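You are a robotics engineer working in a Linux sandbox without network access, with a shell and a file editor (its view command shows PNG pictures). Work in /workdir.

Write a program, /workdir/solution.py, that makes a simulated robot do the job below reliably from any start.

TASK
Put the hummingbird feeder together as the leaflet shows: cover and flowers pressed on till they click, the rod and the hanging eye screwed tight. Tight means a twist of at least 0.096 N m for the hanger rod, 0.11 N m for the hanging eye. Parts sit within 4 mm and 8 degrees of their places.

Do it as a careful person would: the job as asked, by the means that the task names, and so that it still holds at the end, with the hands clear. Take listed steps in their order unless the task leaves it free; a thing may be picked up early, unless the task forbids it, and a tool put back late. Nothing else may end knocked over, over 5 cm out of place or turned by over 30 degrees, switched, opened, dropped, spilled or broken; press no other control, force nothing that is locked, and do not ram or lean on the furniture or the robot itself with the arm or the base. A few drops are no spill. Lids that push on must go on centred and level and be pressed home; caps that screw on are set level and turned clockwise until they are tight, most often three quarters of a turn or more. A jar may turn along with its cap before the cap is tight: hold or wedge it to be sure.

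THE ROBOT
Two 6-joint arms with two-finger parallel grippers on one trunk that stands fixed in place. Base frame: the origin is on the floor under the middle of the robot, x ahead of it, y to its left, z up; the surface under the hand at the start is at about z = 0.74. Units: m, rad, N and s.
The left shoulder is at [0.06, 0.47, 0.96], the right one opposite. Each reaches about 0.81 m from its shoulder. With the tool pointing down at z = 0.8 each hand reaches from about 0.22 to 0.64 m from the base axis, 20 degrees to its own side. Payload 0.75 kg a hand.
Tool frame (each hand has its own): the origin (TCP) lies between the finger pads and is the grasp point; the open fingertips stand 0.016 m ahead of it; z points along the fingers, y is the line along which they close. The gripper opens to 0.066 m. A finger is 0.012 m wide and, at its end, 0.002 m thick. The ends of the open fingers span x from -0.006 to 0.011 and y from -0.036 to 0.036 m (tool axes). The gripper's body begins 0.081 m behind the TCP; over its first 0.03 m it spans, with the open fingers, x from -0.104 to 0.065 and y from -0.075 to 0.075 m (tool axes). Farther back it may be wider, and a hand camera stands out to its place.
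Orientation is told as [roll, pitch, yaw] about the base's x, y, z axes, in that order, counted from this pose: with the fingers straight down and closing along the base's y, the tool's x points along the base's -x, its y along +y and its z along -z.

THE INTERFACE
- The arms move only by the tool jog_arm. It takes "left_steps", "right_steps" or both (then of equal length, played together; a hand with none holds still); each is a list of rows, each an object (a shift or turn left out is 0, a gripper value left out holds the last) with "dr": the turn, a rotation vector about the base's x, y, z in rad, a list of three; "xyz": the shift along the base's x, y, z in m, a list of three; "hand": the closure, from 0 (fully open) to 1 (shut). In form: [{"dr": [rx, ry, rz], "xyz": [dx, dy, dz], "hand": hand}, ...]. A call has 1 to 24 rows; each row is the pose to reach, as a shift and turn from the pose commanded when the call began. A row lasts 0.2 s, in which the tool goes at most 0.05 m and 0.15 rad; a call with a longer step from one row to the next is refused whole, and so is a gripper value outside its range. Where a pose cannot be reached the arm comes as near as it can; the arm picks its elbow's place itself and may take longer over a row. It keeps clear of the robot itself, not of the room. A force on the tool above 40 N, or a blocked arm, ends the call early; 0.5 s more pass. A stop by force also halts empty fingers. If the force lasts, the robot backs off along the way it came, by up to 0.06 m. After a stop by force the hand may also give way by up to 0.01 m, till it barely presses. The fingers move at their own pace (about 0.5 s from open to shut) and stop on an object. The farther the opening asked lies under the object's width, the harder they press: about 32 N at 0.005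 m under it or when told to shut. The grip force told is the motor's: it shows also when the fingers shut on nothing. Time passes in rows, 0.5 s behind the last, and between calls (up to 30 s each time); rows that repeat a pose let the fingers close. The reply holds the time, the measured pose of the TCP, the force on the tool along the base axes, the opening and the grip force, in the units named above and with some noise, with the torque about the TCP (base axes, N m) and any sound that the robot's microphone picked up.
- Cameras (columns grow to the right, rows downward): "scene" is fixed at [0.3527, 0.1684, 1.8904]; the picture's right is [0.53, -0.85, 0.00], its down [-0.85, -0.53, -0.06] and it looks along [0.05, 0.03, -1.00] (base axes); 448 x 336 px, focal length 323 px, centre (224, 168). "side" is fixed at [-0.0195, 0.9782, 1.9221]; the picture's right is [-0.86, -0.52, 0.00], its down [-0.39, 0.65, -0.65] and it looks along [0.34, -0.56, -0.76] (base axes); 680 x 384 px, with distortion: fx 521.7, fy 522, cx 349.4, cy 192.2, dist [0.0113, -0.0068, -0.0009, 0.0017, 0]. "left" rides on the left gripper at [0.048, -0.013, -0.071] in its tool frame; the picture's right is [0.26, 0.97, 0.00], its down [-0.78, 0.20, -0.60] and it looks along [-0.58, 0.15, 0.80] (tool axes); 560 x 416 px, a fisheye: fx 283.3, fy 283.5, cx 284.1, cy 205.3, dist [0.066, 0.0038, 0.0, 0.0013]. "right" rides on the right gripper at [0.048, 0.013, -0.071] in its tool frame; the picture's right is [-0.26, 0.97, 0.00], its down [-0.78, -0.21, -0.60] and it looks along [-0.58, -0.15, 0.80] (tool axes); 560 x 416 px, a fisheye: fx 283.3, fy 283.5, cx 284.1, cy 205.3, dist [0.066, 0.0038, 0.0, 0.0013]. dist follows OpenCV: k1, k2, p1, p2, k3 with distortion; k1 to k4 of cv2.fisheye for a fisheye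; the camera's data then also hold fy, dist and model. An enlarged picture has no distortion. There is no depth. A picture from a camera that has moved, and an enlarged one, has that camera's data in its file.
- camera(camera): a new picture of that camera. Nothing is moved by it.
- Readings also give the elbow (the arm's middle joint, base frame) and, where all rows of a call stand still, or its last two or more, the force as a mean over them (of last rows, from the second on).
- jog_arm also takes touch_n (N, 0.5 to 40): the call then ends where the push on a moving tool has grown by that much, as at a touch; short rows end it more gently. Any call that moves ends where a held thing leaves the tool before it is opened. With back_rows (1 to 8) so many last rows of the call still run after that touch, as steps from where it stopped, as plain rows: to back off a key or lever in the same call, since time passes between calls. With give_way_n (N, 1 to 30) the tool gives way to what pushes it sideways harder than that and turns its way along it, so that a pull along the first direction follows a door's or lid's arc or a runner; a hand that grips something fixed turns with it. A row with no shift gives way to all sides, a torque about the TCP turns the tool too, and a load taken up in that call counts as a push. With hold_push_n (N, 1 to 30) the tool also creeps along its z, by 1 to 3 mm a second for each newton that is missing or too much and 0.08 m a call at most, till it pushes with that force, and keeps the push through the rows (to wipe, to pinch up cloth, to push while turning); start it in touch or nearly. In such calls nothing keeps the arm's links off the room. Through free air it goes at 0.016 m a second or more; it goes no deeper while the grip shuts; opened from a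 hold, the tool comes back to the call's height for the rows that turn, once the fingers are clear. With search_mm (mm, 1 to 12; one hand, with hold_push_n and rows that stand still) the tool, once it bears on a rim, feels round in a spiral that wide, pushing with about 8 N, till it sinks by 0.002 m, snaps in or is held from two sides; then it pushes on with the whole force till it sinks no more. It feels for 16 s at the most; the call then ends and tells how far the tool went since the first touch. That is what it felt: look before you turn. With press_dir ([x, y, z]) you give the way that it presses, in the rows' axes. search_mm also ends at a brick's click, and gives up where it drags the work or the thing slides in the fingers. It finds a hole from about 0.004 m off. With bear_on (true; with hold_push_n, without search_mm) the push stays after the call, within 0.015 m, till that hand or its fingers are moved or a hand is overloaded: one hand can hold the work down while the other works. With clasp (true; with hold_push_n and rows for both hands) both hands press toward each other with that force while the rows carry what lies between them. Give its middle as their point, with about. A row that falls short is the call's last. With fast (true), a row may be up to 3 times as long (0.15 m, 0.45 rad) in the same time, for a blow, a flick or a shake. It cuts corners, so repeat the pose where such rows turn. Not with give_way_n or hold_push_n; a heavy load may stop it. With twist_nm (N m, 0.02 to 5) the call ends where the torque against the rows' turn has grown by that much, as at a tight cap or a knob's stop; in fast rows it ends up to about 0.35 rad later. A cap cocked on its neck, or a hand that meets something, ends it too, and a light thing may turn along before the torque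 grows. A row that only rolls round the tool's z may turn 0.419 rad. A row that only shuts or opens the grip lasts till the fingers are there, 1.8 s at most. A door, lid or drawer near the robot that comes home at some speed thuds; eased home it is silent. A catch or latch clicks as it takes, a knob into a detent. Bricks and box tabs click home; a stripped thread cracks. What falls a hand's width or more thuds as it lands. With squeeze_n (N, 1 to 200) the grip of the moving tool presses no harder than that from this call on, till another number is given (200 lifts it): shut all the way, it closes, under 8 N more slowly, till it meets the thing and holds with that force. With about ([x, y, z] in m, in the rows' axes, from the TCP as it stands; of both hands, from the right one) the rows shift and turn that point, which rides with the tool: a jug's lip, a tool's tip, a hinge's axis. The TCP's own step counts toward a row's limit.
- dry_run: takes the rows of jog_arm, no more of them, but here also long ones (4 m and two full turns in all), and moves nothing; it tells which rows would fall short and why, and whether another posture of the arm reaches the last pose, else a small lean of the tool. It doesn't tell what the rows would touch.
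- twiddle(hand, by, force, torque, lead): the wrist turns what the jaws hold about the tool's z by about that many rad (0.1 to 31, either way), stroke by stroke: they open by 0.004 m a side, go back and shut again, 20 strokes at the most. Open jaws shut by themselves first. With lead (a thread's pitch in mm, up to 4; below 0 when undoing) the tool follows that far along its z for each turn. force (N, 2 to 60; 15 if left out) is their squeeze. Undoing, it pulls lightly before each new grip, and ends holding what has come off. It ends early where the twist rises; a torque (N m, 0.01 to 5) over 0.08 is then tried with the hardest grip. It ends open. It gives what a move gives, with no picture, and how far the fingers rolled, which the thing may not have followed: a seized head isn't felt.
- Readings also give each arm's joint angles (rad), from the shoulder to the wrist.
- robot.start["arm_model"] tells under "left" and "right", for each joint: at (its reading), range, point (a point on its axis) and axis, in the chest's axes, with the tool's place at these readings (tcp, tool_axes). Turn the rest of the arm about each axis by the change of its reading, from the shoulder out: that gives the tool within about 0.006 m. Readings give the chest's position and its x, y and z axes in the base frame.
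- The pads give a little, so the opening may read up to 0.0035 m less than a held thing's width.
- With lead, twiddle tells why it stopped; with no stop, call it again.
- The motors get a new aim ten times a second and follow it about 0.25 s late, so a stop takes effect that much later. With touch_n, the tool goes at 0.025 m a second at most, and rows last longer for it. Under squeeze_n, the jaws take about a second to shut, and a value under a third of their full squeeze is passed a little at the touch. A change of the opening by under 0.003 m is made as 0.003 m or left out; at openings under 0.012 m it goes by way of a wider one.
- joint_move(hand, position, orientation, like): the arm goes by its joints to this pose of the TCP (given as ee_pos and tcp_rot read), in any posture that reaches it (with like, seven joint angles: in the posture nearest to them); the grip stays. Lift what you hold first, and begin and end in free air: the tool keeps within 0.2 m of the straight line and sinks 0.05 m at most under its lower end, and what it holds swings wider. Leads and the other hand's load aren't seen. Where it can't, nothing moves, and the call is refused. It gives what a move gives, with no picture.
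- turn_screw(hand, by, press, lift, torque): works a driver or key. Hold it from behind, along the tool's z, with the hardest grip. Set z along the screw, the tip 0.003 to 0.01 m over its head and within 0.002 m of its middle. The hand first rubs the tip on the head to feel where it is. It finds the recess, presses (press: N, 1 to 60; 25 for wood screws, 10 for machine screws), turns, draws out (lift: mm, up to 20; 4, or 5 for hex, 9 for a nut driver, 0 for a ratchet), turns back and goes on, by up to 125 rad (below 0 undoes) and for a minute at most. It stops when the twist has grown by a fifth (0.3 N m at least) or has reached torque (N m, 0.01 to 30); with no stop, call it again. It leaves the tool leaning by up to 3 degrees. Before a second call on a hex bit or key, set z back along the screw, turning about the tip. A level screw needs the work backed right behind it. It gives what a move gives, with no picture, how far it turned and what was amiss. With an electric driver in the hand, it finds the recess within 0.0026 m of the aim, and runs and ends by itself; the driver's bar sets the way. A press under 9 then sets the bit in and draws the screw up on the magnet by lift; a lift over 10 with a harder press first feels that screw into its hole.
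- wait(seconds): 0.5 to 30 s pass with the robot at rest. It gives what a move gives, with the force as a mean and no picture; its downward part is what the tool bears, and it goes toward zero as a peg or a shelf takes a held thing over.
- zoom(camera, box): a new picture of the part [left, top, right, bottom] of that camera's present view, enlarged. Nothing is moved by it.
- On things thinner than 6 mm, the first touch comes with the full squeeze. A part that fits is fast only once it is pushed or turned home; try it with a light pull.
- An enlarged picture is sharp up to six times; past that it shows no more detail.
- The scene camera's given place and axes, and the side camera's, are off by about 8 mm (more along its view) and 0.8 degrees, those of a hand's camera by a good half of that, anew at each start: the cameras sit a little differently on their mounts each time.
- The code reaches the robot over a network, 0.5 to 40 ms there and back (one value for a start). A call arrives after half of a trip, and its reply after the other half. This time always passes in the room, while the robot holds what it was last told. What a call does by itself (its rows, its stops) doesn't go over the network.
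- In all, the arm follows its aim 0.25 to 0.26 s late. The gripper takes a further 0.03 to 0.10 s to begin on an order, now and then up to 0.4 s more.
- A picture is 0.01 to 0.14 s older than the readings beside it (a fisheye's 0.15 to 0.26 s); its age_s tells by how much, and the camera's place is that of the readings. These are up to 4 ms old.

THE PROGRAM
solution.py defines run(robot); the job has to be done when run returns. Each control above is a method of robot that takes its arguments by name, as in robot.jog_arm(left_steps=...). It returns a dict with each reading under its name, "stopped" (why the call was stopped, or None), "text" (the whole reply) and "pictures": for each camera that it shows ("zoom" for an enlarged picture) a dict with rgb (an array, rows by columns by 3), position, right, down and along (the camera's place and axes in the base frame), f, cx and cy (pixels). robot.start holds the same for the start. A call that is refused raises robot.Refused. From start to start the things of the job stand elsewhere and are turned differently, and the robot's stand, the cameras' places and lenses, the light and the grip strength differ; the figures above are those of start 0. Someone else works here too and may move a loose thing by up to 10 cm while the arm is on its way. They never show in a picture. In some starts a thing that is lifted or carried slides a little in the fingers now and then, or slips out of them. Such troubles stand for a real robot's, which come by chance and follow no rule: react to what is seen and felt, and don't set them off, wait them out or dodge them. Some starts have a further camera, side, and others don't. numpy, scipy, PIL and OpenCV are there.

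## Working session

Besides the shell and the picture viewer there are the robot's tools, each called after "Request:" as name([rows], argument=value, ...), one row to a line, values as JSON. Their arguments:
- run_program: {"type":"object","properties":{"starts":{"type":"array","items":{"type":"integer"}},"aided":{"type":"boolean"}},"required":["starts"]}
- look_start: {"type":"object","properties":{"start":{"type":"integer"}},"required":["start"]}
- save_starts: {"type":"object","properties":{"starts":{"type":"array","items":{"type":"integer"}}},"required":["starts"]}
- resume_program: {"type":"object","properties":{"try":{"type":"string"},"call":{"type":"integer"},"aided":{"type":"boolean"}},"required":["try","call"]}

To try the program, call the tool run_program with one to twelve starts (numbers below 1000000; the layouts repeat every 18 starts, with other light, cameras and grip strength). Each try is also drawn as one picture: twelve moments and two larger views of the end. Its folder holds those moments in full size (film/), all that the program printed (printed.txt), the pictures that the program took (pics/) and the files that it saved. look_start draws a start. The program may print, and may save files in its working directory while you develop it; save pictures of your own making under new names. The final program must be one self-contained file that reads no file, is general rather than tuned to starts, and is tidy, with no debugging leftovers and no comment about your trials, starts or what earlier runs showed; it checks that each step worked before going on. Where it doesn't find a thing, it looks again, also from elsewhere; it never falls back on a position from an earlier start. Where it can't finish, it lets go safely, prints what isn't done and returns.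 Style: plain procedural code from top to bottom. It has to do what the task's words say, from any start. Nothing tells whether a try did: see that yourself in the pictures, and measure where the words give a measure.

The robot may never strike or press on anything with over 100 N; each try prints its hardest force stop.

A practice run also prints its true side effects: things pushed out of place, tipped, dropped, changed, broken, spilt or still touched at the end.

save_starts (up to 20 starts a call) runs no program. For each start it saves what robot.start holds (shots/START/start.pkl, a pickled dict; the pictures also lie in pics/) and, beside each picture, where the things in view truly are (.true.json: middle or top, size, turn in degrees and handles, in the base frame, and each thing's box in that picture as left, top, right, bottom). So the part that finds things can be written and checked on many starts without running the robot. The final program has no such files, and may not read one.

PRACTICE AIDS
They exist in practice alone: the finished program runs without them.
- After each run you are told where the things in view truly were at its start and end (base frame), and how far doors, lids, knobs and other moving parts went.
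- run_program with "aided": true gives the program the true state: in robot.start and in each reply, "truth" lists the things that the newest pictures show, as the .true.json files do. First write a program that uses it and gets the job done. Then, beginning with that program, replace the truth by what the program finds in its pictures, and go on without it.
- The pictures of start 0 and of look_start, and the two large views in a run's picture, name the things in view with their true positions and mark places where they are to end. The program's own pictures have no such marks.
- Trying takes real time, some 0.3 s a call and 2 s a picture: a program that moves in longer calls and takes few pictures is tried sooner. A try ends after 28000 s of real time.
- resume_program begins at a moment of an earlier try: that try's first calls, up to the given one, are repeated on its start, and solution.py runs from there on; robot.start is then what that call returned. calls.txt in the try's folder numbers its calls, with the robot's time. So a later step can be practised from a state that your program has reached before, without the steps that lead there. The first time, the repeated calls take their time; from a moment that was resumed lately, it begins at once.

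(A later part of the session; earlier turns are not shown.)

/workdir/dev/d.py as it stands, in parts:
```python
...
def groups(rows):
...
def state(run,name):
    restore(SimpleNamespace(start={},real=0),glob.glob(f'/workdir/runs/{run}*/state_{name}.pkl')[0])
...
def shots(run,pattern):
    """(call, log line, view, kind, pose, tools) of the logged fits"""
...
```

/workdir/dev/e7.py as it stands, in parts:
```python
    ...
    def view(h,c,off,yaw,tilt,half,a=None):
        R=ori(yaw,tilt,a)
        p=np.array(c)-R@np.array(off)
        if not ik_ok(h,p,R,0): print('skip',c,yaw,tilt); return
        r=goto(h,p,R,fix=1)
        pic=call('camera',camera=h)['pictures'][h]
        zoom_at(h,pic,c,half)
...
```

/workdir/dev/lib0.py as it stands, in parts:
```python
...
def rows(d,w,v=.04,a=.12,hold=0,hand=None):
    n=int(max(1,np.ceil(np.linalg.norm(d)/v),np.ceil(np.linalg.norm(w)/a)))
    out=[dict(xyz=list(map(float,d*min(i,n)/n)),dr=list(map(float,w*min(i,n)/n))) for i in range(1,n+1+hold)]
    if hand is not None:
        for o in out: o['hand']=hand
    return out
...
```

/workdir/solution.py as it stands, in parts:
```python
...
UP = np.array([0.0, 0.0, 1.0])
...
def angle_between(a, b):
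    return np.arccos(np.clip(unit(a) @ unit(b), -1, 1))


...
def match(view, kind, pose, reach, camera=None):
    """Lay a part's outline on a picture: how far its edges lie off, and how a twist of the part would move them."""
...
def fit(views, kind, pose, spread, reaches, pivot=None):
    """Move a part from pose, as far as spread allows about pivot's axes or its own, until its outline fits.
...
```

View /workdir/pics/m.png

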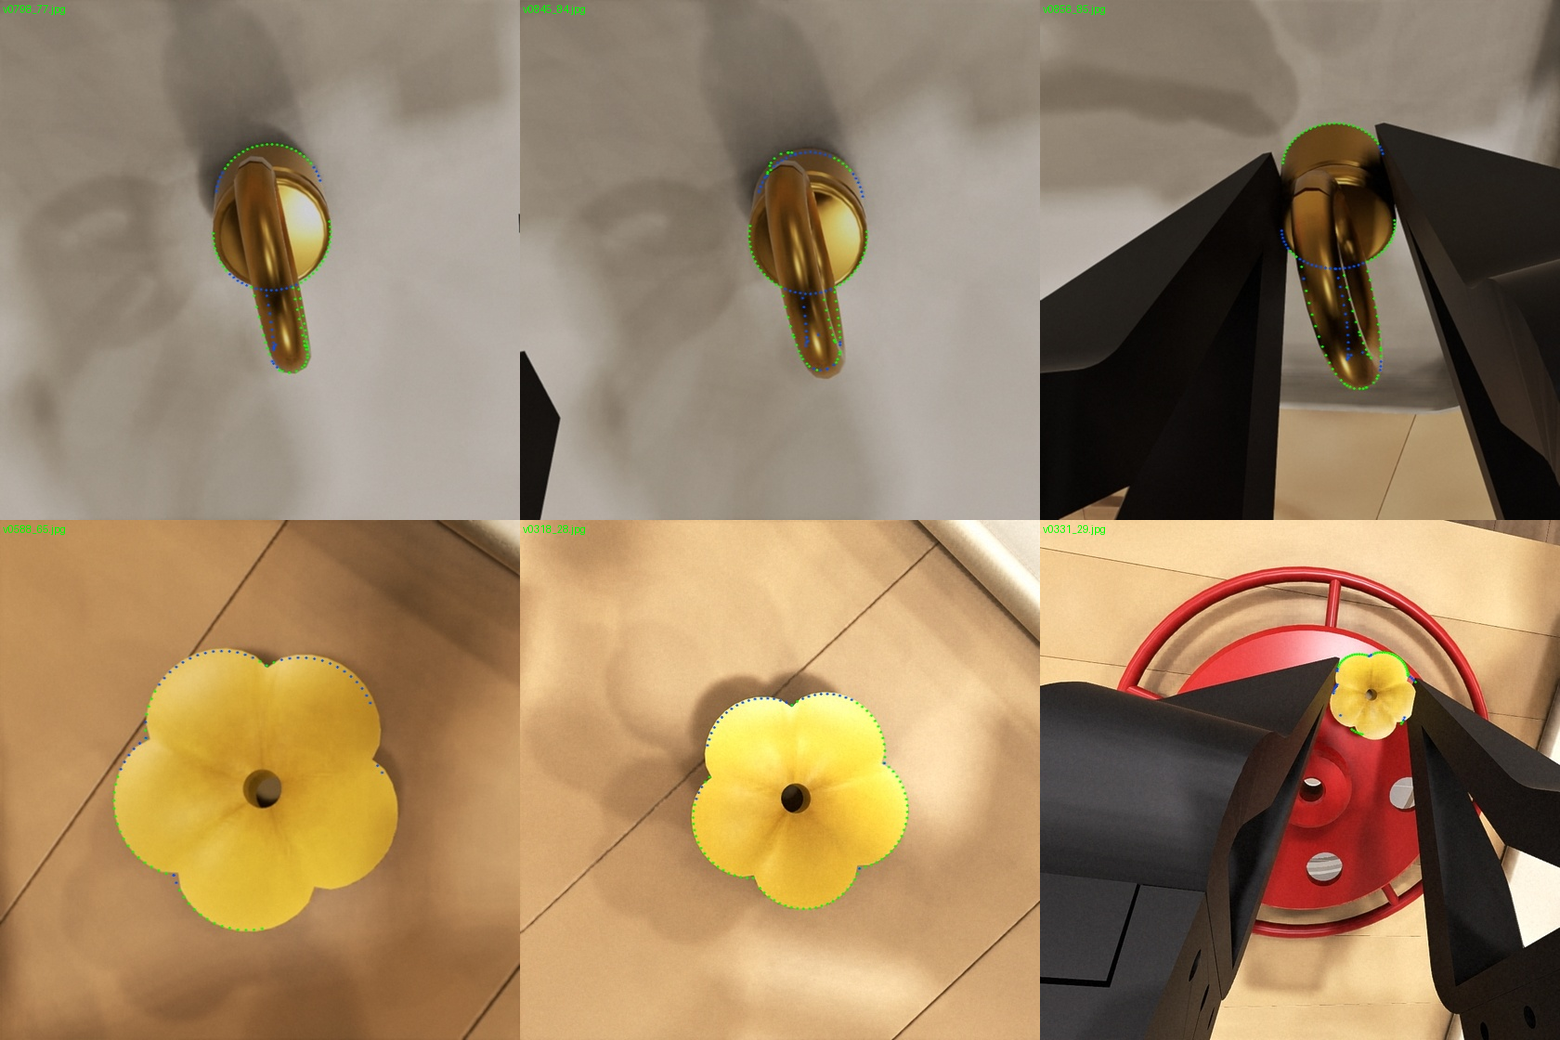

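```bash
cd /workdir/dev && cat > p6.py <<'E'
from d import *
import solution as S
def shrunk(view,dist,scale):
    k=scale*1000*dist/view['f']
    if k>=1: return view
    n=round(view['rgb'].shape[0]*k); k=n/view['rgb'].shape[0]
    v={a:b for a,b in view.items() if a!='balanced'}
    v.update(rgb=cv2.resize(view['rgb'],(n,n),interpolation=cv2.INTER_AREA),f=view['f']*k,cx=view['cx']*k,cy=view['cy']*k)
    if 'fy' in v: v['fy']*=k
    return v
def picks(kind):
    for run in ('045_start2','045_start5','046_start2','046_start5','046_start6'):
        state(run,'03')
        for n,line,v,k,pose,tools in shots(run,'locate '+kind):
            if v['opening']>.06 and pose[2,2]>.999: yield run,n,v,pose
if __name__=='__main__':
    kind=sys.argv[1]; rows=[]
    for run,n,v,pose in picks(kind):
        d=np.linalg.norm(pose[:3,3]-v['pose'][:3,3]); out=[]
        for sc in (20,6,5,4):
            w=shrunk(v,d,sc); out.append(fit([w],kind,pose,(.003,.003,.3,.01,.01,2e-5),(7,5,3,3,2,2))[1])
        w=shrunk(v,d,7); f,s=fit([w],kind,pose,(.003,.003,.3,.01,.01,.01),(7,5,3,3,2,2))
        rows.append((kind,match(w,kind,f,3)))
        print(run,n,'ray',round(np.degrees(angle_between(pose[:3,3]-v['pose'][:3,3],-UP))),v['rgb'].shape[0],round(v['f']/d/1000,1),np.array(out),'free',round(s,2),round(1000*(f-pose)[2,3],1))
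    groups(rows)
E
python3 p6.py flower
```

```text
045_start2 260 ray 22 560 6.7 [0.3158 0.3158 0.3467 0.5   ] free 0.45 1.2
045_start2 301 ray 23 560 6.9 [0.6    0.6316 0.7237 0.9474] free 0.87 0.8
045_start2 344 ray 29 560 6.3 [0.6    0.6    0.6444 0.8   ] free 0.73 0.8
045_start2 385 ray 3 560 9.4 [0.8261 0.8261 0.8261 0.8957] free 0.83 0.4
045_start2 430 ray 19 560 8.2 [0.6923 0.8    0.8615 0.9231] free 0.85 0.9
045_start2 450 ray 22 560 6.1 [0.7703 0.7703 0.8108 0.9189] free 0.84 0.6
045_start5 255 ray 26 560 7.0 [0.3804 0.6022 0.8495 0.957 ] free 0.7 0.8
045_start5 294 ray 7 560 9.6 [0.561  0.7195 0.8293 0.8902] free 0.84 1.0
045_start5 332 ray 4 560 7.8 [0.5273 0.7273 0.8364 0.9364] free 0.85 1.1
045_start5 377 ray 42 560 6.6 [0.4    0.4421 0.5579 0.6771] free 0.61 0.8
046_start2 291 ray 22 560 6.2 [0.3836 0.3562 0.4384 0.4722] free 0.56 1.5
046_start2 341 ray 23 560 6.8 [0.8108 0.8243 0.8919 0.9459] free 0.86 0.5
046_start2 388 ray 29 560 6.3 [0.6813 0.6957 0.7826 0.8478] free 0.72 0.6
046_start2 527 ray 12 560 8.7 [-1. -1. -1. -1.] free -1.0 -0.0
046_start2 544 ray 43 560 6.7 [0.4583 0.4896 0.5104 0.5684] free 0.61 0.9
046_start2 615 ray 33 560 6.6 [0.5    0.4674 0.5    0.5652] free 0.59 1.3
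046_start2 630 ray 18 560 8.6 [0.5909 0.7424 0.7879 0.8485] free 0.85 1.3
046_start2 675 ray 4 560 9.6 [0.8407 0.8393 0.8393 0.9107] free 0.84 0.3
046_start2 711 ray 17 560 6.7 [0.7353 0.75   0.7794 0.8088] free 0.84 1.3
046_start2 870 ray 18 560 6.7 [0.8406 0.8406 0.8406 0.913 ] free 0.84 0.1
046_start5 246 ray 26 560 7.0 [0.4409 0.5761 0.871  0.9892] free 0.66 0.7
046_start5 288 ray 8 560 8.5 [0.5556 0.679  0.7407 0.8519] free 0.85 1.3
046_start5 461 ray 13 560 7.8 [0.5652 0.6377 0.7681 0.8986] free 0.8 1.3
046_start5 477 ray 7 560 8.4 [0.5366 0.6707 0.6951 0.8049] free 0.84 1.4
046_start5 521 ray 4 560 7.8 [0.422  0.4862 0.6239 0.8257] free 0.85 1.4
046_start5 558 ray 7 560 9.6 [0.561  0.8293 0.8537 0.9024] free 0.84 0.9
046_start5 588 ray 8 560 9.5 [0.2152 0.519  0.5443 0.7089] free 0.66 1.6
046_start5 628 ray 24 560 7.0 [0.7654 0.8765 0.9012 0.9259] free 0.77 0.0
046_start5 663 ray 8 560 9.7 [0.6375 0.825  0.85   0.9125] free 0.85 0.9
046_start5 695 ray 8 560 9.3 [0.1139 0.3418 0.5063 0.6835] free 0.53 1.7
046_start5 735 ray 24 560 6.9 [0.7439 0.8659 0.8659 0.9268] free 0.76 0.0
046_start6 258 ray 29 560 6.3 [0.4432 0.5172 0.7241 0.8161] free 0.56 0.3
046_start6 318 ray 5 560 7.2 [0.3056 0.3981 0.4722 0.5556] free 0.44 0.9
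046_start6 348 ray 9 560 7.0 [0.8642 0.8642 0.8642 0.9259] free 0.86 -0.1
046_start6 363 ray 30 560 6.4 [0.6364 0.6591 0.7386 0.7955] free 0.62 0.2
046_start6 399 ray 36 560 6.3 [0.5    0.5326 0.7283 0.8587] free 0.52 0.4
046_start6 434 ray 18 560 8.6 [0.8507 0.8507 0.8507 0.9104] free 0.85 0.4
046_start6 470 ray 8 560 7.9 [0.8125 0.8625 0.8625 0.8987] free 0.82 0.2
046_start6 500 ray 8 560 7.8 [0.7531 0.8395 0.8642 0.9012] free 0.85 0.6
046_start6 516 ray 30 560 6.0 [0.6915 0.6915 0.7766 0.8085] free 0.69 0.3
('flower', 'petal', np.float64(21.0), 12.0) 335 px -1.75 mm -0.22 mad 0.22 sc 8.1
('flower', 'petal', np.float64(21.0), 12.5) 245 px -0.39 mm -0.05 mad 0.08 sc 8.1
('flower', 'petal', np.float64(21.0), 13.0) 488 px -0.11 mm -0.01 mad 0.11 sc 8.1
('flower', 'petal', np.float64(21.0), 13.5) 505 px 0.02 mm 0.00 mad 0.06 sc 8.1
('flower', 'petal', np.float64(21.0), 14.0) 1149 px 0.11 mm 0.01 mad 0.10 sc 8.1
('flower', np.float64(10.7), np.float64(7.5)) 68 px -0.12 mm -0.01 mad 0.13 sc 8.9
('flower', np.float64(10.8), np.float64(7.5)) 81 px -0.19 mm -0.02 mad 0.24 sc 8.9
('flower', np.float64(8.0), np.float64(0.8)) 62 px 0.03 mm 0.00 mad 0.25 sc 8.5
```

```bash
cd /workdir; wc -l src/*.py; cat build.sh; cat src/10_base.py src/20_arm.py
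```

```text
   94 src/10_base.py
  207 src/20_arm.py
   95 src/22_paths.py
  112 src/25_shapes.py
  123 src/30_pictures.py
   90 src/35_fit.py
  178 src/40_find.py
  154 src/50_calib.py
  187 src/60_plan.py
  187 src/63_look.py
  118 src/66_handle.py
  280 src/70_steps.py
   83 src/80_run.py
 1908 total
#!/bin/bash
# build.sh [dev files...]  -> solution.py
cd /workdir; cat src/[0-9]*.py > solution.py
for f in "$@"; do cat dev/$f.py >> solution.py; done
python3 -m py_compile solution.py
"""Put the hummingbird feeder together: ring, cover, flowers, rod, moat, hanging eye."""
from contextlib import suppress
from itertools import product
from types import SimpleNamespace

import cv2
import numpy as np
from numpy.linalg import inv as inverse
from scipy.spatial.transform import Rotation

SIDES = ('left', 'right')
TABLE = 0.74
TRAY = 0.744
UP = np.array([0.0, 0.0, 1.0])
MM = 0.001

world = SimpleNamespace()


class Trouble(Exception):
    """A step did not work; it may be tried again."""


# ---------------------------------------------------------------- geometry

def unit(v):
    return v / np.maximum(np.linalg.norm(v, axis=-1, keepdims=True), 1e-12)


def turn(vector):
    return cv2.Rodrigues(np.array(vector, float))[0]


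def turn_vector(R):
    return Rotation.from_matrix(R).as_rotvec()


def frame(R=None, p=(0, 0, 0)):
    T = np.eye(4)
    T[:3, 3] = p
    if R is not None:
        T[:3, :3] = R
    return T


def apply(T, points):
    return np.asarray(points) @ T[:3, :3].T + T[:3, 3]


def shifted(T, shift):
    return frame(T[:3, :3], T[:3, 3] + shift)


def twist(x):
    """The pose given by a rotation vector and a shift."""
    return frame(turn(x[:3]), x[3:])


def twist_jacobian(pose_of, x):
    """How pose_of(x) turns about the origin and shifts with each element of x."""
    back = inverse(pose_of(x))
    columns = []
    for step in np.eye(len(x)) * 1e-6:
        D = pose_of(x + step) @ back
        columns.append([D[2, 1], D[0, 2], D[1, 0], *D[:3, 3]])
    return np.array(columns).T / 1e-6


def between(A, B, share):
    spin = turn_vector(B[:3, :3] @ A[:3, :3].T)
    return frame(turn(spin * share) @ A[:3, :3], A[:3, 3] + (B[:3, 3] - A[:3, 3]) * share)


def turn_between(A, B):
    return np.linalg.norm(turn_vector(B[:3, :3] @ A[:3, :3].T))


def heading(angle):
    return np.array([np.cos(angle), np.sin(angle), 0.0])


def angle_between(a, b):
    return np.arccos(np.clip(unit(a) @ unit(b), -1, 1))


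def gap(a, b):
    """The level distance between two points."""
    return np.hypot(a[0] - b[0], a[1] - b[1])


def tool_axes(yaw, lean=0.0):
    """Fingers down with the camera behind them as seen along yaw; the tips lean on along yaw."""
    return turn(UP * yaw) @ turn([0, -lean, 0]) @ np.diag([-1.0, 1.0, -1.0])


# ---------------------------------------------------------------- the arms

JOINT_LOW = np.array([-2.9, -1.6, 0.6, -2.4, 0.18, -2.95])
JOINT_HIGH = np.array([2.9, 1.19, 2.9, 2.4, 2.1, 2.95])
FLANGE = np.array([[0.0, 0.0, 1.0], [0.0, 1.0, 0.0], [-1.0, 0.0, 0.0]])
# how far each joint's command has to lie from it, against friction and weight, to raise or to lower its reading
LEADS = np.array([[3, -5, -3, 3, 5, 3], [-3, -50, -11, -4, -5, -4]]) * 0.001
OPEN = 0.066


def call(control, **arguments):
    reply = getattr(world.robot, control)(**arguments)
    if 'left_ee_pos' in reply:
        world.reading = reply
    world.heard += [line for line in reply['text'].splitlines() if line.startswith('heard')]
    return reply


def describe_arm(start, side):
    """Link lengths from the robot's own model; errors holds joint zeros, stand and camera mount."""
    model = start['arm_model'][side]
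    shoulder, elbow, wrist = np.array(model['point'])[[1, 3, 5]]
    upper = elbow - shoulder
    bend = np.arctan2(upper @ np.cross(model['axis'][1], UP), upper[2]) - model['at'][1]
    return SimpleNamespace(
        shoulder=shoulder + start['chest position'], upper=np.linalg.norm(upper), bend=bend,
        fore=np.linalg.norm(wrist - elbow), hand=np.linalg.norm(model['tcp'] - wrist),
        mount=inverse(read_pose(side)) @ told_pose(start['pictures'][side]), errors=np.zeros(18),
        leads=LEADS.copy(), command=None, sure=False, parked=False, load=None)


def forward(side, q):
    arm = world.arms[side]
    swing = turn(UP * q[0])
    elbow = arm.shoulder + swing @ turn([0, q[1] + arm.bend, 0]) @ UP * arm.upper
    fore = swing @ turn([0, q[1] + q[2] - np.pi / 2, 0])
    R = fore @ turn([q[3], 0, 0]) @ turn([0, q[4], 0]) @ turn([q[5], 0, 0]) @ FLANGE
    return frame(R, elbow + fore[:, 0] * arm.fore + R[:, 2] * arm.hand)


def backward(side, T):
    """The joint angles, elbow up, for a pose of the tool; a pose too far gives the stretched arm."""
    arm = world.arms[side]
    w = T[:3, 3] - T[:3, 2] * arm.hand - arm.shoulder
    out, far = np.hypot(w[0], w[1]), np.linalg.norm(w)
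    cosine = (arm.upper ** 2 + far ** 2 - arm.fore ** 2) / (2 * arm.upper * far)
    upper = np.arctan2(out, w[2]) - np.arccos(np.clip(cosine, -1, 1))
    pitch = np.arctan2(arm.upper * np.cos(upper) - w[2], out - arm.upper * np.sin(upper))
    swing, lift = np.arctan2(w[1], w[0]), upper - arm.bend
    M = (turn(UP * swing) @ turn([0, pitch, 0])).T @ T[:3, :3] @ FLANGE.T
    return np.array([swing, lift, pitch - lift + np.pi / 2, np.arctan2(M[1, 0], -M[2, 0]),
                     np.arccos(np.clip(M[0, 0], -1, 1)), np.arctan2(M[0, 1], M[0, 2])])


def stand(side, errors):
    shoulder = frame(None, world.arms[side].shoulder)
    return shoulder @ twist(errors[6:12]) @ inverse(shoulder)


def true_tool(side, q, errors=None):
    errors = world.arms[side].errors if errors is None else errors
    return stand(side, errors) @ forward(side, q + errors[:6])


def true_camera(side, q, errors=None):
    errors = world.arms[side].errors if errors is None else errors
    return true_tool(side, q, errors) @ world.arms[side].mount @ twist(errors[12:])


def joints_for(side, T):
    """The joint readings at which the tool truly has the pose T."""
    errors = world.arms[side].errors
    return backward(side, inverse(stand(side, errors)) @ T) - errors[:6]


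def within_limits(q):
    return bool(np.all(q > JOINT_LOW) and np.all(q < JOINT_HIGH))


def read_pose(side):
    R = Rotation.from_euler('xyz', world.reading[side + '_tcp_rot']).as_matrix()
    return frame(R @ tool_axes(0.0), world.reading[side + '_ee_pos'])


def joints(side):
    return backward(side, read_pose(side))


def tool(side):
    return true_tool(side, joints(side))


def opening(side):
    return world.reading[side + '_finger_gap']


def rows_between(start, poses):
    return [dict(xyz=(T[:3, 3] - start[:3, 3]).tolist(), dr=turn_vector(T[:3, :3] @ start[:3, :3].T).tolist())
            for T in poses]


def guess_command(side, lead):
    """After a stop or a push, the pose that the robot holds as its command is only roughly known."""
    arm = world.arms[side]
    arm.command, arm.sure = joints(side) + lead, False


def command_anew(side):
    """In free air, replace a guessed command by a known one that leaves the arm where it is."""
    arm = world.arms[side]
    if not arm.sure:
        q = joints(side) + arm.leads.mean(axis=0)
        T = forward(side, q)
        call('joint_move', hand=side, position=T[:3, 3].tolist(), like=list(world.reading[side + '_joint angles']),
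             orientation=Rotation.from_matrix(T[:3, :3] @ tool_axes(0.0).T).as_euler('xyz').tolist())
        arm.command, arm.sure = q, True


def aims_along(side, path):
    """What to tell the joints so that they run along path, and how far each last runs one way."""
    arm = world.arms[side]
    here = anchor = joints(side)
    lead, runs, aims = arm.command - here, np.zeros(6), []
    for q in path:
        step = np.where(np.abs(q - anchor) > 0.0015, q - anchor, 0)
        new = np.select([step > 0, step < 0], arm.leads, lead)
        if np.abs(new - lead).max() > 0.012:
            aims.append(here + new)
        aims.append(q + new)
        here, lead, anchor, runs = q, new, anchor + step, step + runs * (runs * step >= 0)
    return aims, runs


def follow(side, path):
    """Run through a list of joint readings, and learn from where the joints come to rest."""
    arm = world.arms[side]
    aims, runs = aims_along(side, path)
    poses = [forward(side, arm.command)]
    for q in aims:
        start, end = poses[-1], forward(side, q)
        count = int(max(np.linalg.norm(end[:3, 3] - start[:3, 3]) / 0.048, turn_between(start, end) / 0.145)) + 1
        poses += [between(start, end, (k + 1) / count) for k in range(count)]
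    arm.parked = False
    for first in range(0, len(poses) - 1, 24):
        rows = rows_between(poses[first], poses[first + 1:first + 25])
        stopped = call('jog_arm', **{side + '_steps': rows})['stopped']
        if stopped:
            guess_command(side, 0)
            raise Trouble(f'the {side} arm was stopped: {stopped}')
    arm.command, short = aims[-1], path[-1] - joints(side)
    if arm.sure and world.reading[side + '_force'][2] < 5:
        arm.leads += np.array([runs > 0.004, runs < -0.004]) * np.clip(0.2 * short, -0.002, 0.002)
    arm.sure &= bool(np.abs(short).max() < 0.05)


def push(side, rows, force, **options):
    """Play rows while the hand pushes down; the soft joints are driven so that the push has no sideways part."""
    arm, q = world.arms[side], joints(side)
    J = np.array([(forward(side, q + step) - forward(side, q))[:3, 3] for step in np.eye(6) * 1e-6]).T
    way = -UP if 'search_mm' in options else -unit(J @ J[2] * 1e12)
    reply = call('jog_arm', **{side + '_steps': rows}, hold_push_n=max(1, force * -way[2]), press_dir=way.tolist(), **options)
    guess_command(side, arm.leads.mean(axis=0) * (1, 0, 1, 1, 1, 1))
    return reply


def eased(side, joints_at, stride):
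    """Points of the path joints_at(0..1) that start and end gently and fit into rows."""
    fine = [forward(side, joints_at(share)) for share in np.linspace(0, 1, 13)]
    need = max(max(np.linalg.norm(b[:3, 3] - a[:3, 3]) / stride, turn_between(a, b) / 0.13)
               for a, b in zip(fine, fine[1:]))
    count = int(need * 12) + 3
    speed = np.minimum(1.0, np.minimum(np.arange(1, count + 1), np.arange(count, 0, -1)) / 3.0)
    speed = np.r_[speed[:1], speed] if count > 4 else speed
    return [joints_at(share) for share in np.cumsum(speed) / speed.sum()]


def swing_to(side, goal, stride=0.04):
    """Go to the joint readings goal, each joint turning evenly."""
    command_anew(side)
    start = joints(side)
    follow(side, eased(side, lambda share: start + share * (goal - start), stride) + [goal])


def line_to(side, goal, stride=0.02):
    """Go straight to the true pose goal."""
    start = tool(side)
    follow(side, eased(side, lambda share: joints_for(side, between(start, goal, share)), stride))


def settle(side, goal, tolerance):
    """Come to rest at goal, which is in free air; the height matters less than the place."""
    command_anew(side)
    for count in range(8):
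        miss = np.linalg.norm((tool(side) - goal)[:3, 3] * (1, 1, 0.3))
        if miss < tolerance * (1 + 0.2 * count) and turn_between(tool(side), goal) < 0.02:
            return
        line_to(side, goal, 0.01)
    if miss > 0.004:
        raise Trouble(f'the {side} hand does not come to rest where it should')


def set_opening(side, width, squeeze=200):
    closure = float(np.clip(1 - width / OPEN, 0, 1))
    call('jog_arm', **{side + '_steps': [dict(hand=closure)]}, squeeze_n=squeeze)
```

```bash
cd /workdir; cat src/22_paths.py src/25_shapes.py src/30_pictures.py
```

```text
# ---------------------------------------------------------------- keeping clear of things

TIP, TIP_HALF = np.array([0.002, 0.0, 0.0155]), 0.0075
BLOCKS = np.array([[[-0.030, -0.077, -0.115], [0.030, 0.077, -0.072]],
                   [[0.030, -0.028, -0.105], [0.070, 0.028, -0.062]],
                   [[-0.108, -0.030, -0.140], [-0.030, 0.030, -0.085]],
                   [[-0.050, -0.050, -0.240], [0.050, 0.050, -0.115]]])


def corners(low, high):
    return np.array([[x, y, z] for x in (low[0], high[0]) for y in (low[1], high[1]) for z in (low[2], high[2])])


def hand_corners(width):
    """Corners of the hand in the tool's axes; the first eight are the fingertips."""
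    half = width / 2
    return np.vstack([corners(TIP - (TIP_HALF, half + 0.003, 0), TIP + (TIP_HALF, half + 0.003, 0)),
                      corners((-0.030, -half - 0.028, -0.050), (0.030, half + 0.028, -0.050)),
                      *[corners(*block) for block in BLOCKS]])


def hand_distance(points, width):
    """About how far the nearest of the points, in the tool's axes, is from the hand."""
    x, y, z = np.abs(points[:, 0] - TIP[0]), np.abs(points[:, 1]) - width / 2, points[:, 2]
    back = np.clip(TIP[2] - z, 0, 0.066)
    fingers = np.max([z - TIP[2], -0.075 - z, x - TIP_HALF - 0.36 * back, -y, y - 0.003 - 0.38 * back], axis=0)
    blocks = np.maximum(BLOCKS[:, None, 0] - points, points - BLOCKS[:, None, 1]).max(axis=2)
    return min(fingers.min(), blocks.min())


def obstacles(*spared):
    """Points on everything that stands on the table, but for the spared parts."""
    clouds = [apply(part.pose, KINDS[part.kind].cloud) for part in world.parts
              if not any(part is other for other in spared)]
    return np.vstack(clouds + [world.fixed])


def clearance(T, width, cloud):
    """The room that the hand at pose T has from the table and the cloud."""
    near = cloud[np.linalg.norm(cloud - apply(T, (0, 0, -0.06)), axis=1) < 0.2]
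    heights = apply(T, hand_corners(width))[:, 2]
    room = min(heights[:8].min() - TABLE, heights[8:].min() - TRAY - 0.004)
    return min(room, hand_distance(apply(inverse(T), near), width)) if len(near) else room


def load_clearance(kind, T, cloud):
    """The room that a carried part at pose T has from the table and the cloud."""
    shape = KINDS[kind]
    points = apply(inverse(T), cloud)
    outside = np.max([np.hypot(points[:, 0], points[:, 1]) - shape.radius, -points[:, 2],
                      points[:, 2] - shape.height], axis=0)
    return min(outside.min(initial=1.0), apply(T, shape.cloud)[:, 2].min() - TRAY)


def raised(side, T, level):
    """T lifted to level, and drawn toward the shoulder where the arm would fall short."""
    arm = world.arms[side]
    T = shifted(T, max(0.0, level - T[2, 3]) * UP)
    wrist = T[:3, 3] - T[:3, 2] * arm.hand - arm.shoulder
    room = np.sqrt((arm.upper + arm.fore - 0.02) ** 2 - wrist[2] ** 2) / np.hypot(wrist[0], wrist[1])
    return shifted(T, wrist * (1, 1, 0) * min(0.0, room - 1))


def travel(side, goal, load=None, margin=0.016):
    """Go to the true pose goal: up as little as clears everything, across, and down."""
    start, cloud, width = tool(side), obstacles(load), opening(side)

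    def room(q):
        T = true_tool(side, q)
        carried = load_clearance(load.kind, T @ inverse(load.grip.pose), cloud) - 0.006 if load else 1.0
        return min(clearance(T, width, cloud), carried)

    for level in np.arange(min(start[2, 3], goal[2, 3]), 1.12, 0.015):
        high = [raised(side, T, level) for T in (start, goal)]
        first, last = [joints_for(side, T) for T in high]
        if all(room(first + share * (last - first)) > margin for share in np.linspace(0, 1, 17)):
            break
    if high[0][2, 3] > start[2, 3] + 0.004:
        line_to(side, high[0], 0.025)
    swing_to(side, last, 0.025 if load else 0.04)
    if high[1][2, 3] > goal[2, 3] + 0.004:
        line_to(side, goal, 0.025)


def withdraw(side):
    """Take an empty hand up and out of the way of the other arm and of the scene camera."""
    arm = world.arms[side]
    if not arm.parked:
        outward = 0.9 if side == 'left' else -0.9
        if tool(side)[2, 3] < 0.9:
            line_to(side, raised(side, tool(side), 0.92), 0.03)
        travel(side, frame(tool_axes(outward), arm.shoulder + 0.28 * heading(outward) + 0.1 * UP), margin=0.04)
        arm.parked = True


# ---------------------------------------------------------------- the parts' shapes (mm)

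def around(radius, height, angles):
    return np.c_[radius * np.cos(angles), radius * np.sin(angles), np.full(len(angles), height)]


def lathe(profile, pose=None, spacing=1.5):
    """Rows of a point and the normals on its two sides, wherever a turned body can show an outline.

    The profile is a list of (radius, height) with the solid on its left."""
    profile = np.array(profile, float)
    along = np.diff(profile, axis=0)
    normals = unit(np.c_[along[:, 1], -along[:, 0]])
    rows = []
    for k, (radius, height) in enumerate(profile[:-1]):
        count = int(np.clip(2 * np.pi * radius / spacing, 24, 200))
        angles = np.arange(count) * 2 * np.pi / count
        if k and along[k - 1, 0] * along[k, 1] > along[k - 1, 1] * along[k, 0]:
            rows.append(np.c_[around(radius, height, angles), around(*normals[k - 1], angles),
                              around(*normals[k], angles)])
        steps = int(np.linalg.norm(along[k]) / spacing + 0.5) if normals[k, 0] > 0.01 else 0
        for share in (np.arange(steps) + 0.5) / max(steps, 1):
            rows.append(np.c_[around(*(profile[k] + share * along[k]), angles),
                              around(*normals[k], angles - np.pi / count),
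                              around(*normals[k], angles + np.pi / count)])
    rows = np.vstack(rows).reshape(-1, 3, 3)
    if pose is not None:
        rows = rows @ pose[:3, :3].T
        rows[:, 0] += pose[:3, 3]
    rows[:, 0] *= MM
    return rows


def hoop(radius, wire, height=0.0):
    angles = np.arange(18) * np.pi / 8
    return np.c_[radius + wire * np.cos(angles), height + wire * np.sin(angles)]


def disc(radius, low, high):
    return [(0, low), (radius, low), (radius, high), (0, high)]


def fifths(radius):
    return [frame(turn(UP * angle), radius * heading(angle)) for angle in np.arange(5) * 2 * np.pi / 5]


def make_kind(colour, radius, height, pieces, solid=(), sheen=0.0, faint=()):
    """solid holds the slices that hide outlines; a face seen at a cosine under sheen is too pale to measure,
    and so are the faint pieces."""
    rows, points = np.vstack(pieces), np.vstack([*pieces, *faint])[:, 0]
    cells = np.unique(np.round(points / (3 * MM)), axis=0, return_index=True)[1]
    return SimpleNamespace(colour=colour, radius=radius * MM, height=height * MM, rows=rows, cloud=points[cells],
                           discs=np.reshape(solid, (-1, 4)) * MM, sheen=sheen)


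def slices(profile, middle=(0, 0)):
    """Level discs (x, y, z, radius) through a solid turned body."""
    profile = np.array(profile, float)
    points = np.vstack([np.linspace(a, b, int(abs(b[1] - a[1]) / 1.5) + 2) for a, b in zip(profile, profile[1:])])
    return [(*middle[:2], height, radius) for radius, height in np.unique(points, axis=0)]


def make_cover(holes):
    body = [(63, 0), (65.9, 0), (65.9, 7.7), (62.9, 11), (16, 11), (16, 25.3), (14.5, 26.8), (0, 26.8)]
    hole = [(12, 11), (8.4, 11), (8.4, 9.3), (12, 9.3)]
    return make_kind('red', 66, 27, [lathe(body), *[lathe(hole, fifths(44)[k]) for k in holes]], sheen=0.15)


def make_kinds():
    lying = frame(turn([0, np.pi / 2, 0]))
    bowl = [(61.4, 10.8), (65.9, 10.8), (65.9, 12.6), (61.4, 12.6), (61.4, 34), (0, 34)]
    stem = [(0, 0), (7.3, 0), (8, 0.8), (8, 7.5), (10.75, 7.5), (10.9, 16.5)]
    petal = disc(7.55, 20, 21)
    rod = [(0, 0), (2, 0), (3.8, 4), (3.8, 31), (9, 31), (9, 55), (3.8, 55), (3.8, 97.1), (8.8, 97.1), (8.8, 103.6),
           (2.75, 103.6), (2.75, 132), (1.7, 135.3), (0, 135.3)]
    moat = [(0, 0), (23.9, 0), (24.8, 0.7), (25, 20.2), (23.9, 20.9), (0, 20.9)]
    return dict(
        bowl=make_kind('clear', 66, 34, [lathe(bowl)], slices(bowl), faint=[lathe(disc(60, 0, 1))]),
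        ring=make_kind('red', 95, 14, [
            lathe([(64, 0.4), (66.4, 0.4), (66.4, 13.3), (62.9, 13.3), (62.9, 0.4), (64, 0.4)]),
            lathe(hoop(92, 2.85, 7.3), None, 3),
            *[lathe([(2.4, 70), (2.4, 86)], shifted(pose @ lying, 7.3 * UP)) for pose in fifths(0)]]),
        cover=make_cover(range(5)),
        flower=make_kind('gold', 14, 21, [lathe(stem, None, 0.8), *[lathe(petal, pose, 0.8) for pose in fifths(6.6)]],
                         sum([slices(petal, pose[:3, 3]) for pose in fifths(6.6)], slices(stem)), 0.3),
        rod=make_kind('gold', 9, 135, [lathe(rod)], slices(rod)),
        moat=make_kind('red', 25, 24, [lathe(moat), lathe(disc(7, 20, 24))], slices(moat), 0.15),
        eye=make_kind('gold', 15, 42, [lathe([(0, 0), (8.8, 0), (8.8, 0.3)], None, 0.8), lathe([(8.8, 15.7), (8.8, 16), (0, 16)], None, 0.8),
                                       lathe(hoop(12.3, 2.5), shifted(lying, 27.3 * UP))], slices(disc(8.8, 0, 16))))


KINDS = make_kinds()


def outline(kind, eye, most):
    """Points of the outline seen from eye, and their outward normals, in the part's axes."""
    rows, discs = KINDS[kind].rows, KINDS[kind].discs
    facing = np.einsum('nkj,nj->nk', rows[:, 1:], unit(eye - rows[:, 0]))
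    found = np.flatnonzero((facing.min(axis=1) < 0) & (facing.max(axis=1) > KINDS[kind].sheen))
    points = rows[found, 0]
    normals = unit(np.einsum('nkj,nk->nj', rows[found, 1:], np.abs(facing[found, ::-1])))
    rays = points + 0.15 * MM * normals - eye
    crossing = eye[:2] + rays[:, None, :2] * ((discs[:, 2] - eye[2]) / rays[:, 2:])[:, :, None]
    free = np.flatnonzero(np.all(np.linalg.norm(crossing - discs[:, :2], axis=2) > discs[:, 3], axis=1))
    free = free[np.linspace(0, len(free) - 1, min(most, len(free))).astype(int)]
    return points[free], normals[free]


def middle(part):
    return apply(part.pose, (0, 0, KINDS[part.kind].height / 2))


# ---------------------------------------------------------------- pictures

def told_pose(picture):
    axes = np.array([picture['right'], picture['down'], picture['along']]).T
    return frame(Rotation.from_matrix(axes).as_matrix(), picture['position'])


def pixels(view, X):
    """Where points given in the camera's axes lie in the picture."""
    if view.get('model') == 'fisheye':
        off = np.hypot(X[..., 0], X[..., 1])
        angle = np.arctan2(off, X[..., 2])
        scale = angle * np.polyval([*view['dist'][::-1], 1], angle ** 2) / np.maximum(off, 1e-12)
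    else:
        scale = 1 / np.maximum(X[..., 2], 1e-6)
    focal = np.array([view['f'], view.get('fy', view['f'])])
    return X[..., :2] * scale[..., None] * focal + (view['cx'] - 0.5, view['cy'] - 0.5)


def project(view, points):
    return pixels(view, apply(inverse(view['pose']), points))


def sample(image, places):
    places = places.astype(np.float32)
    return cv2.remap(image, places[..., 0], places[..., 1], cv2.INTER_LINEAR)


def camera_pose(view, errors=None):
    if view['camera'] == 'scene':
        return told_pose(view) @ twist(world.scene_errors if errors is None else errors)
    return true_camera(view['camera'], view['joints'], errors)


def behind_fingers(view, X):
    """Which points, given in a hand camera's axes, its fingers hide."""
    arm, half = world.arms[view['camera']], view['opening'] / 2 + 0.001
    mount = arm.mount @ twist(arm.errors[12:])
    faces = np.array([[0, -1, -0.09, half + 0.001], [0, 1, 0.75, -half - 0.015], [1, 0, 0.2, -0.012], [-1, 0, 0.3, -0.01],
                      [0, 0, 1, -0.0165], [0, 0, -1, -0.06]])
    hidden = np.zeros(len(X), bool)
    for way in (1, -1):
        near, far = [points * (1, way, 1) @ faces[:, :3].T + faces[:, 3] for points in (mount[:3, 3], apply(mount, X))]
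        share = near / (near - far + 1e-12)
        hidden |= np.where(far < near, share, 0).max(axis=1) < np.where(far < near, 1, share).min(axis=1)
    return hidden


def as_view(camera, picture):
    view = dict(picture, camera=camera)
    if camera in SIDES:
        view['joints'] = backward(camera, told_pose(view) @ inverse(world.arms[camera].mount))
        view['opening'] = opening(camera)
    view['pose'] = camera_pose(view)
    return view


def calm_down(camera):
    """A hand camera's picture is older than the readings, so its arm has to be at rest."""
    if camera in SIDES:
        call('wait', seconds=0.5)


def wide_view(camera):
    calm_down(camera)
    return as_view(camera, call('camera', camera=camera)['pictures'][camera])


def close_view(camera, points):
    """An enlarged picture that holds the given points, as far as the camera sees them."""
    calm_down(camera)
    lens = world.lenses[camera]
    pose = camera_pose(dict(lens, camera=camera, joints=joints(camera) if camera in SIDES else None))
    places = project(dict(lens, pose=pose), points)
    size = np.array(lens['rgb'].shape[1::-1])
    low, high = np.clip(places.min(0), 0, size), np.clip(places.max(0), 0, size)
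    half = np.clip((high - low).max() / 2, 45, size.min() / 2)
    middle = np.clip((low + high) / 2, half, size - half)
    box = np.r_[middle - half, middle + half].astype(int).tolist()
    return as_view(camera, call('zoom', camera=camera, box=box)['pictures']['zoom'])


def white_of(rgb):
    """The colour that this camera gives to the cream trays."""
    colours = rgb[::3, ::3].reshape(-1, 3).astype(np.float32)
    return np.median(colours[colours[:, 2] >= np.percentile(colours[:, 2], 90)], axis=0)


def ramp(values, zero, one):
    return np.clip((values - zero) / (one - zero), 0, 1)


def colour_share(colours, colour):
    """From 0 to 1: how much white-balanced colours look like the given material."""
    red, green, blue = np.moveaxis(colours + 0.03, -1, 0)
    if colour == 'red':
        return ramp(green / red, 0.62, 0.46) * ramp(red, 0.14, 0.22) * ramp(blue / green, 0.62, 0.8)
    if colour == 'gold':
        return ramp(blue / green, 0.62, 0.48) * ramp(green / red, 0.45, 0.55) * ramp(red, 0.16, 0.26)
    if colour == 'clear':
        return ramp(blue / red, 0.72, 0.8) * ramp(red, 0.3, 0.4)
    return ramp(blue / red, 0.85, 0.92) * ramp(red, 0.5, 0.6)


def balanced(view):
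    if 'balanced' not in view:
        view['balanced'] = cv2.GaussianBlur(view['rgb'] / world.white[view['camera']], (0, 0), 0.6)
    return view['balanced']


def top_view(views, low, high, height):
    """The pictures laid onto a level plane, one pixel to a millimetre; rows run along x."""
    grid = np.stack(np.meshgrid(*[np.arange(low[k], high[k], MM) for k in (0, 1)], [height], indexing='ij'), -1)
    image = np.zeros(grid.shape[:2] + (3,), np.float32)
    best = np.zeros(grid.shape[:2])
    for view in views:
        places = project(view, grid[:, :, 0])
        inside = np.minimum(places, np.array(view['rgb'].shape[1::-1]) - 1 - places).min(axis=2)
        image[inside > best] = sample(balanced(view), places)[inside > best]
        best = np.maximum(best, inside)
    return image
```

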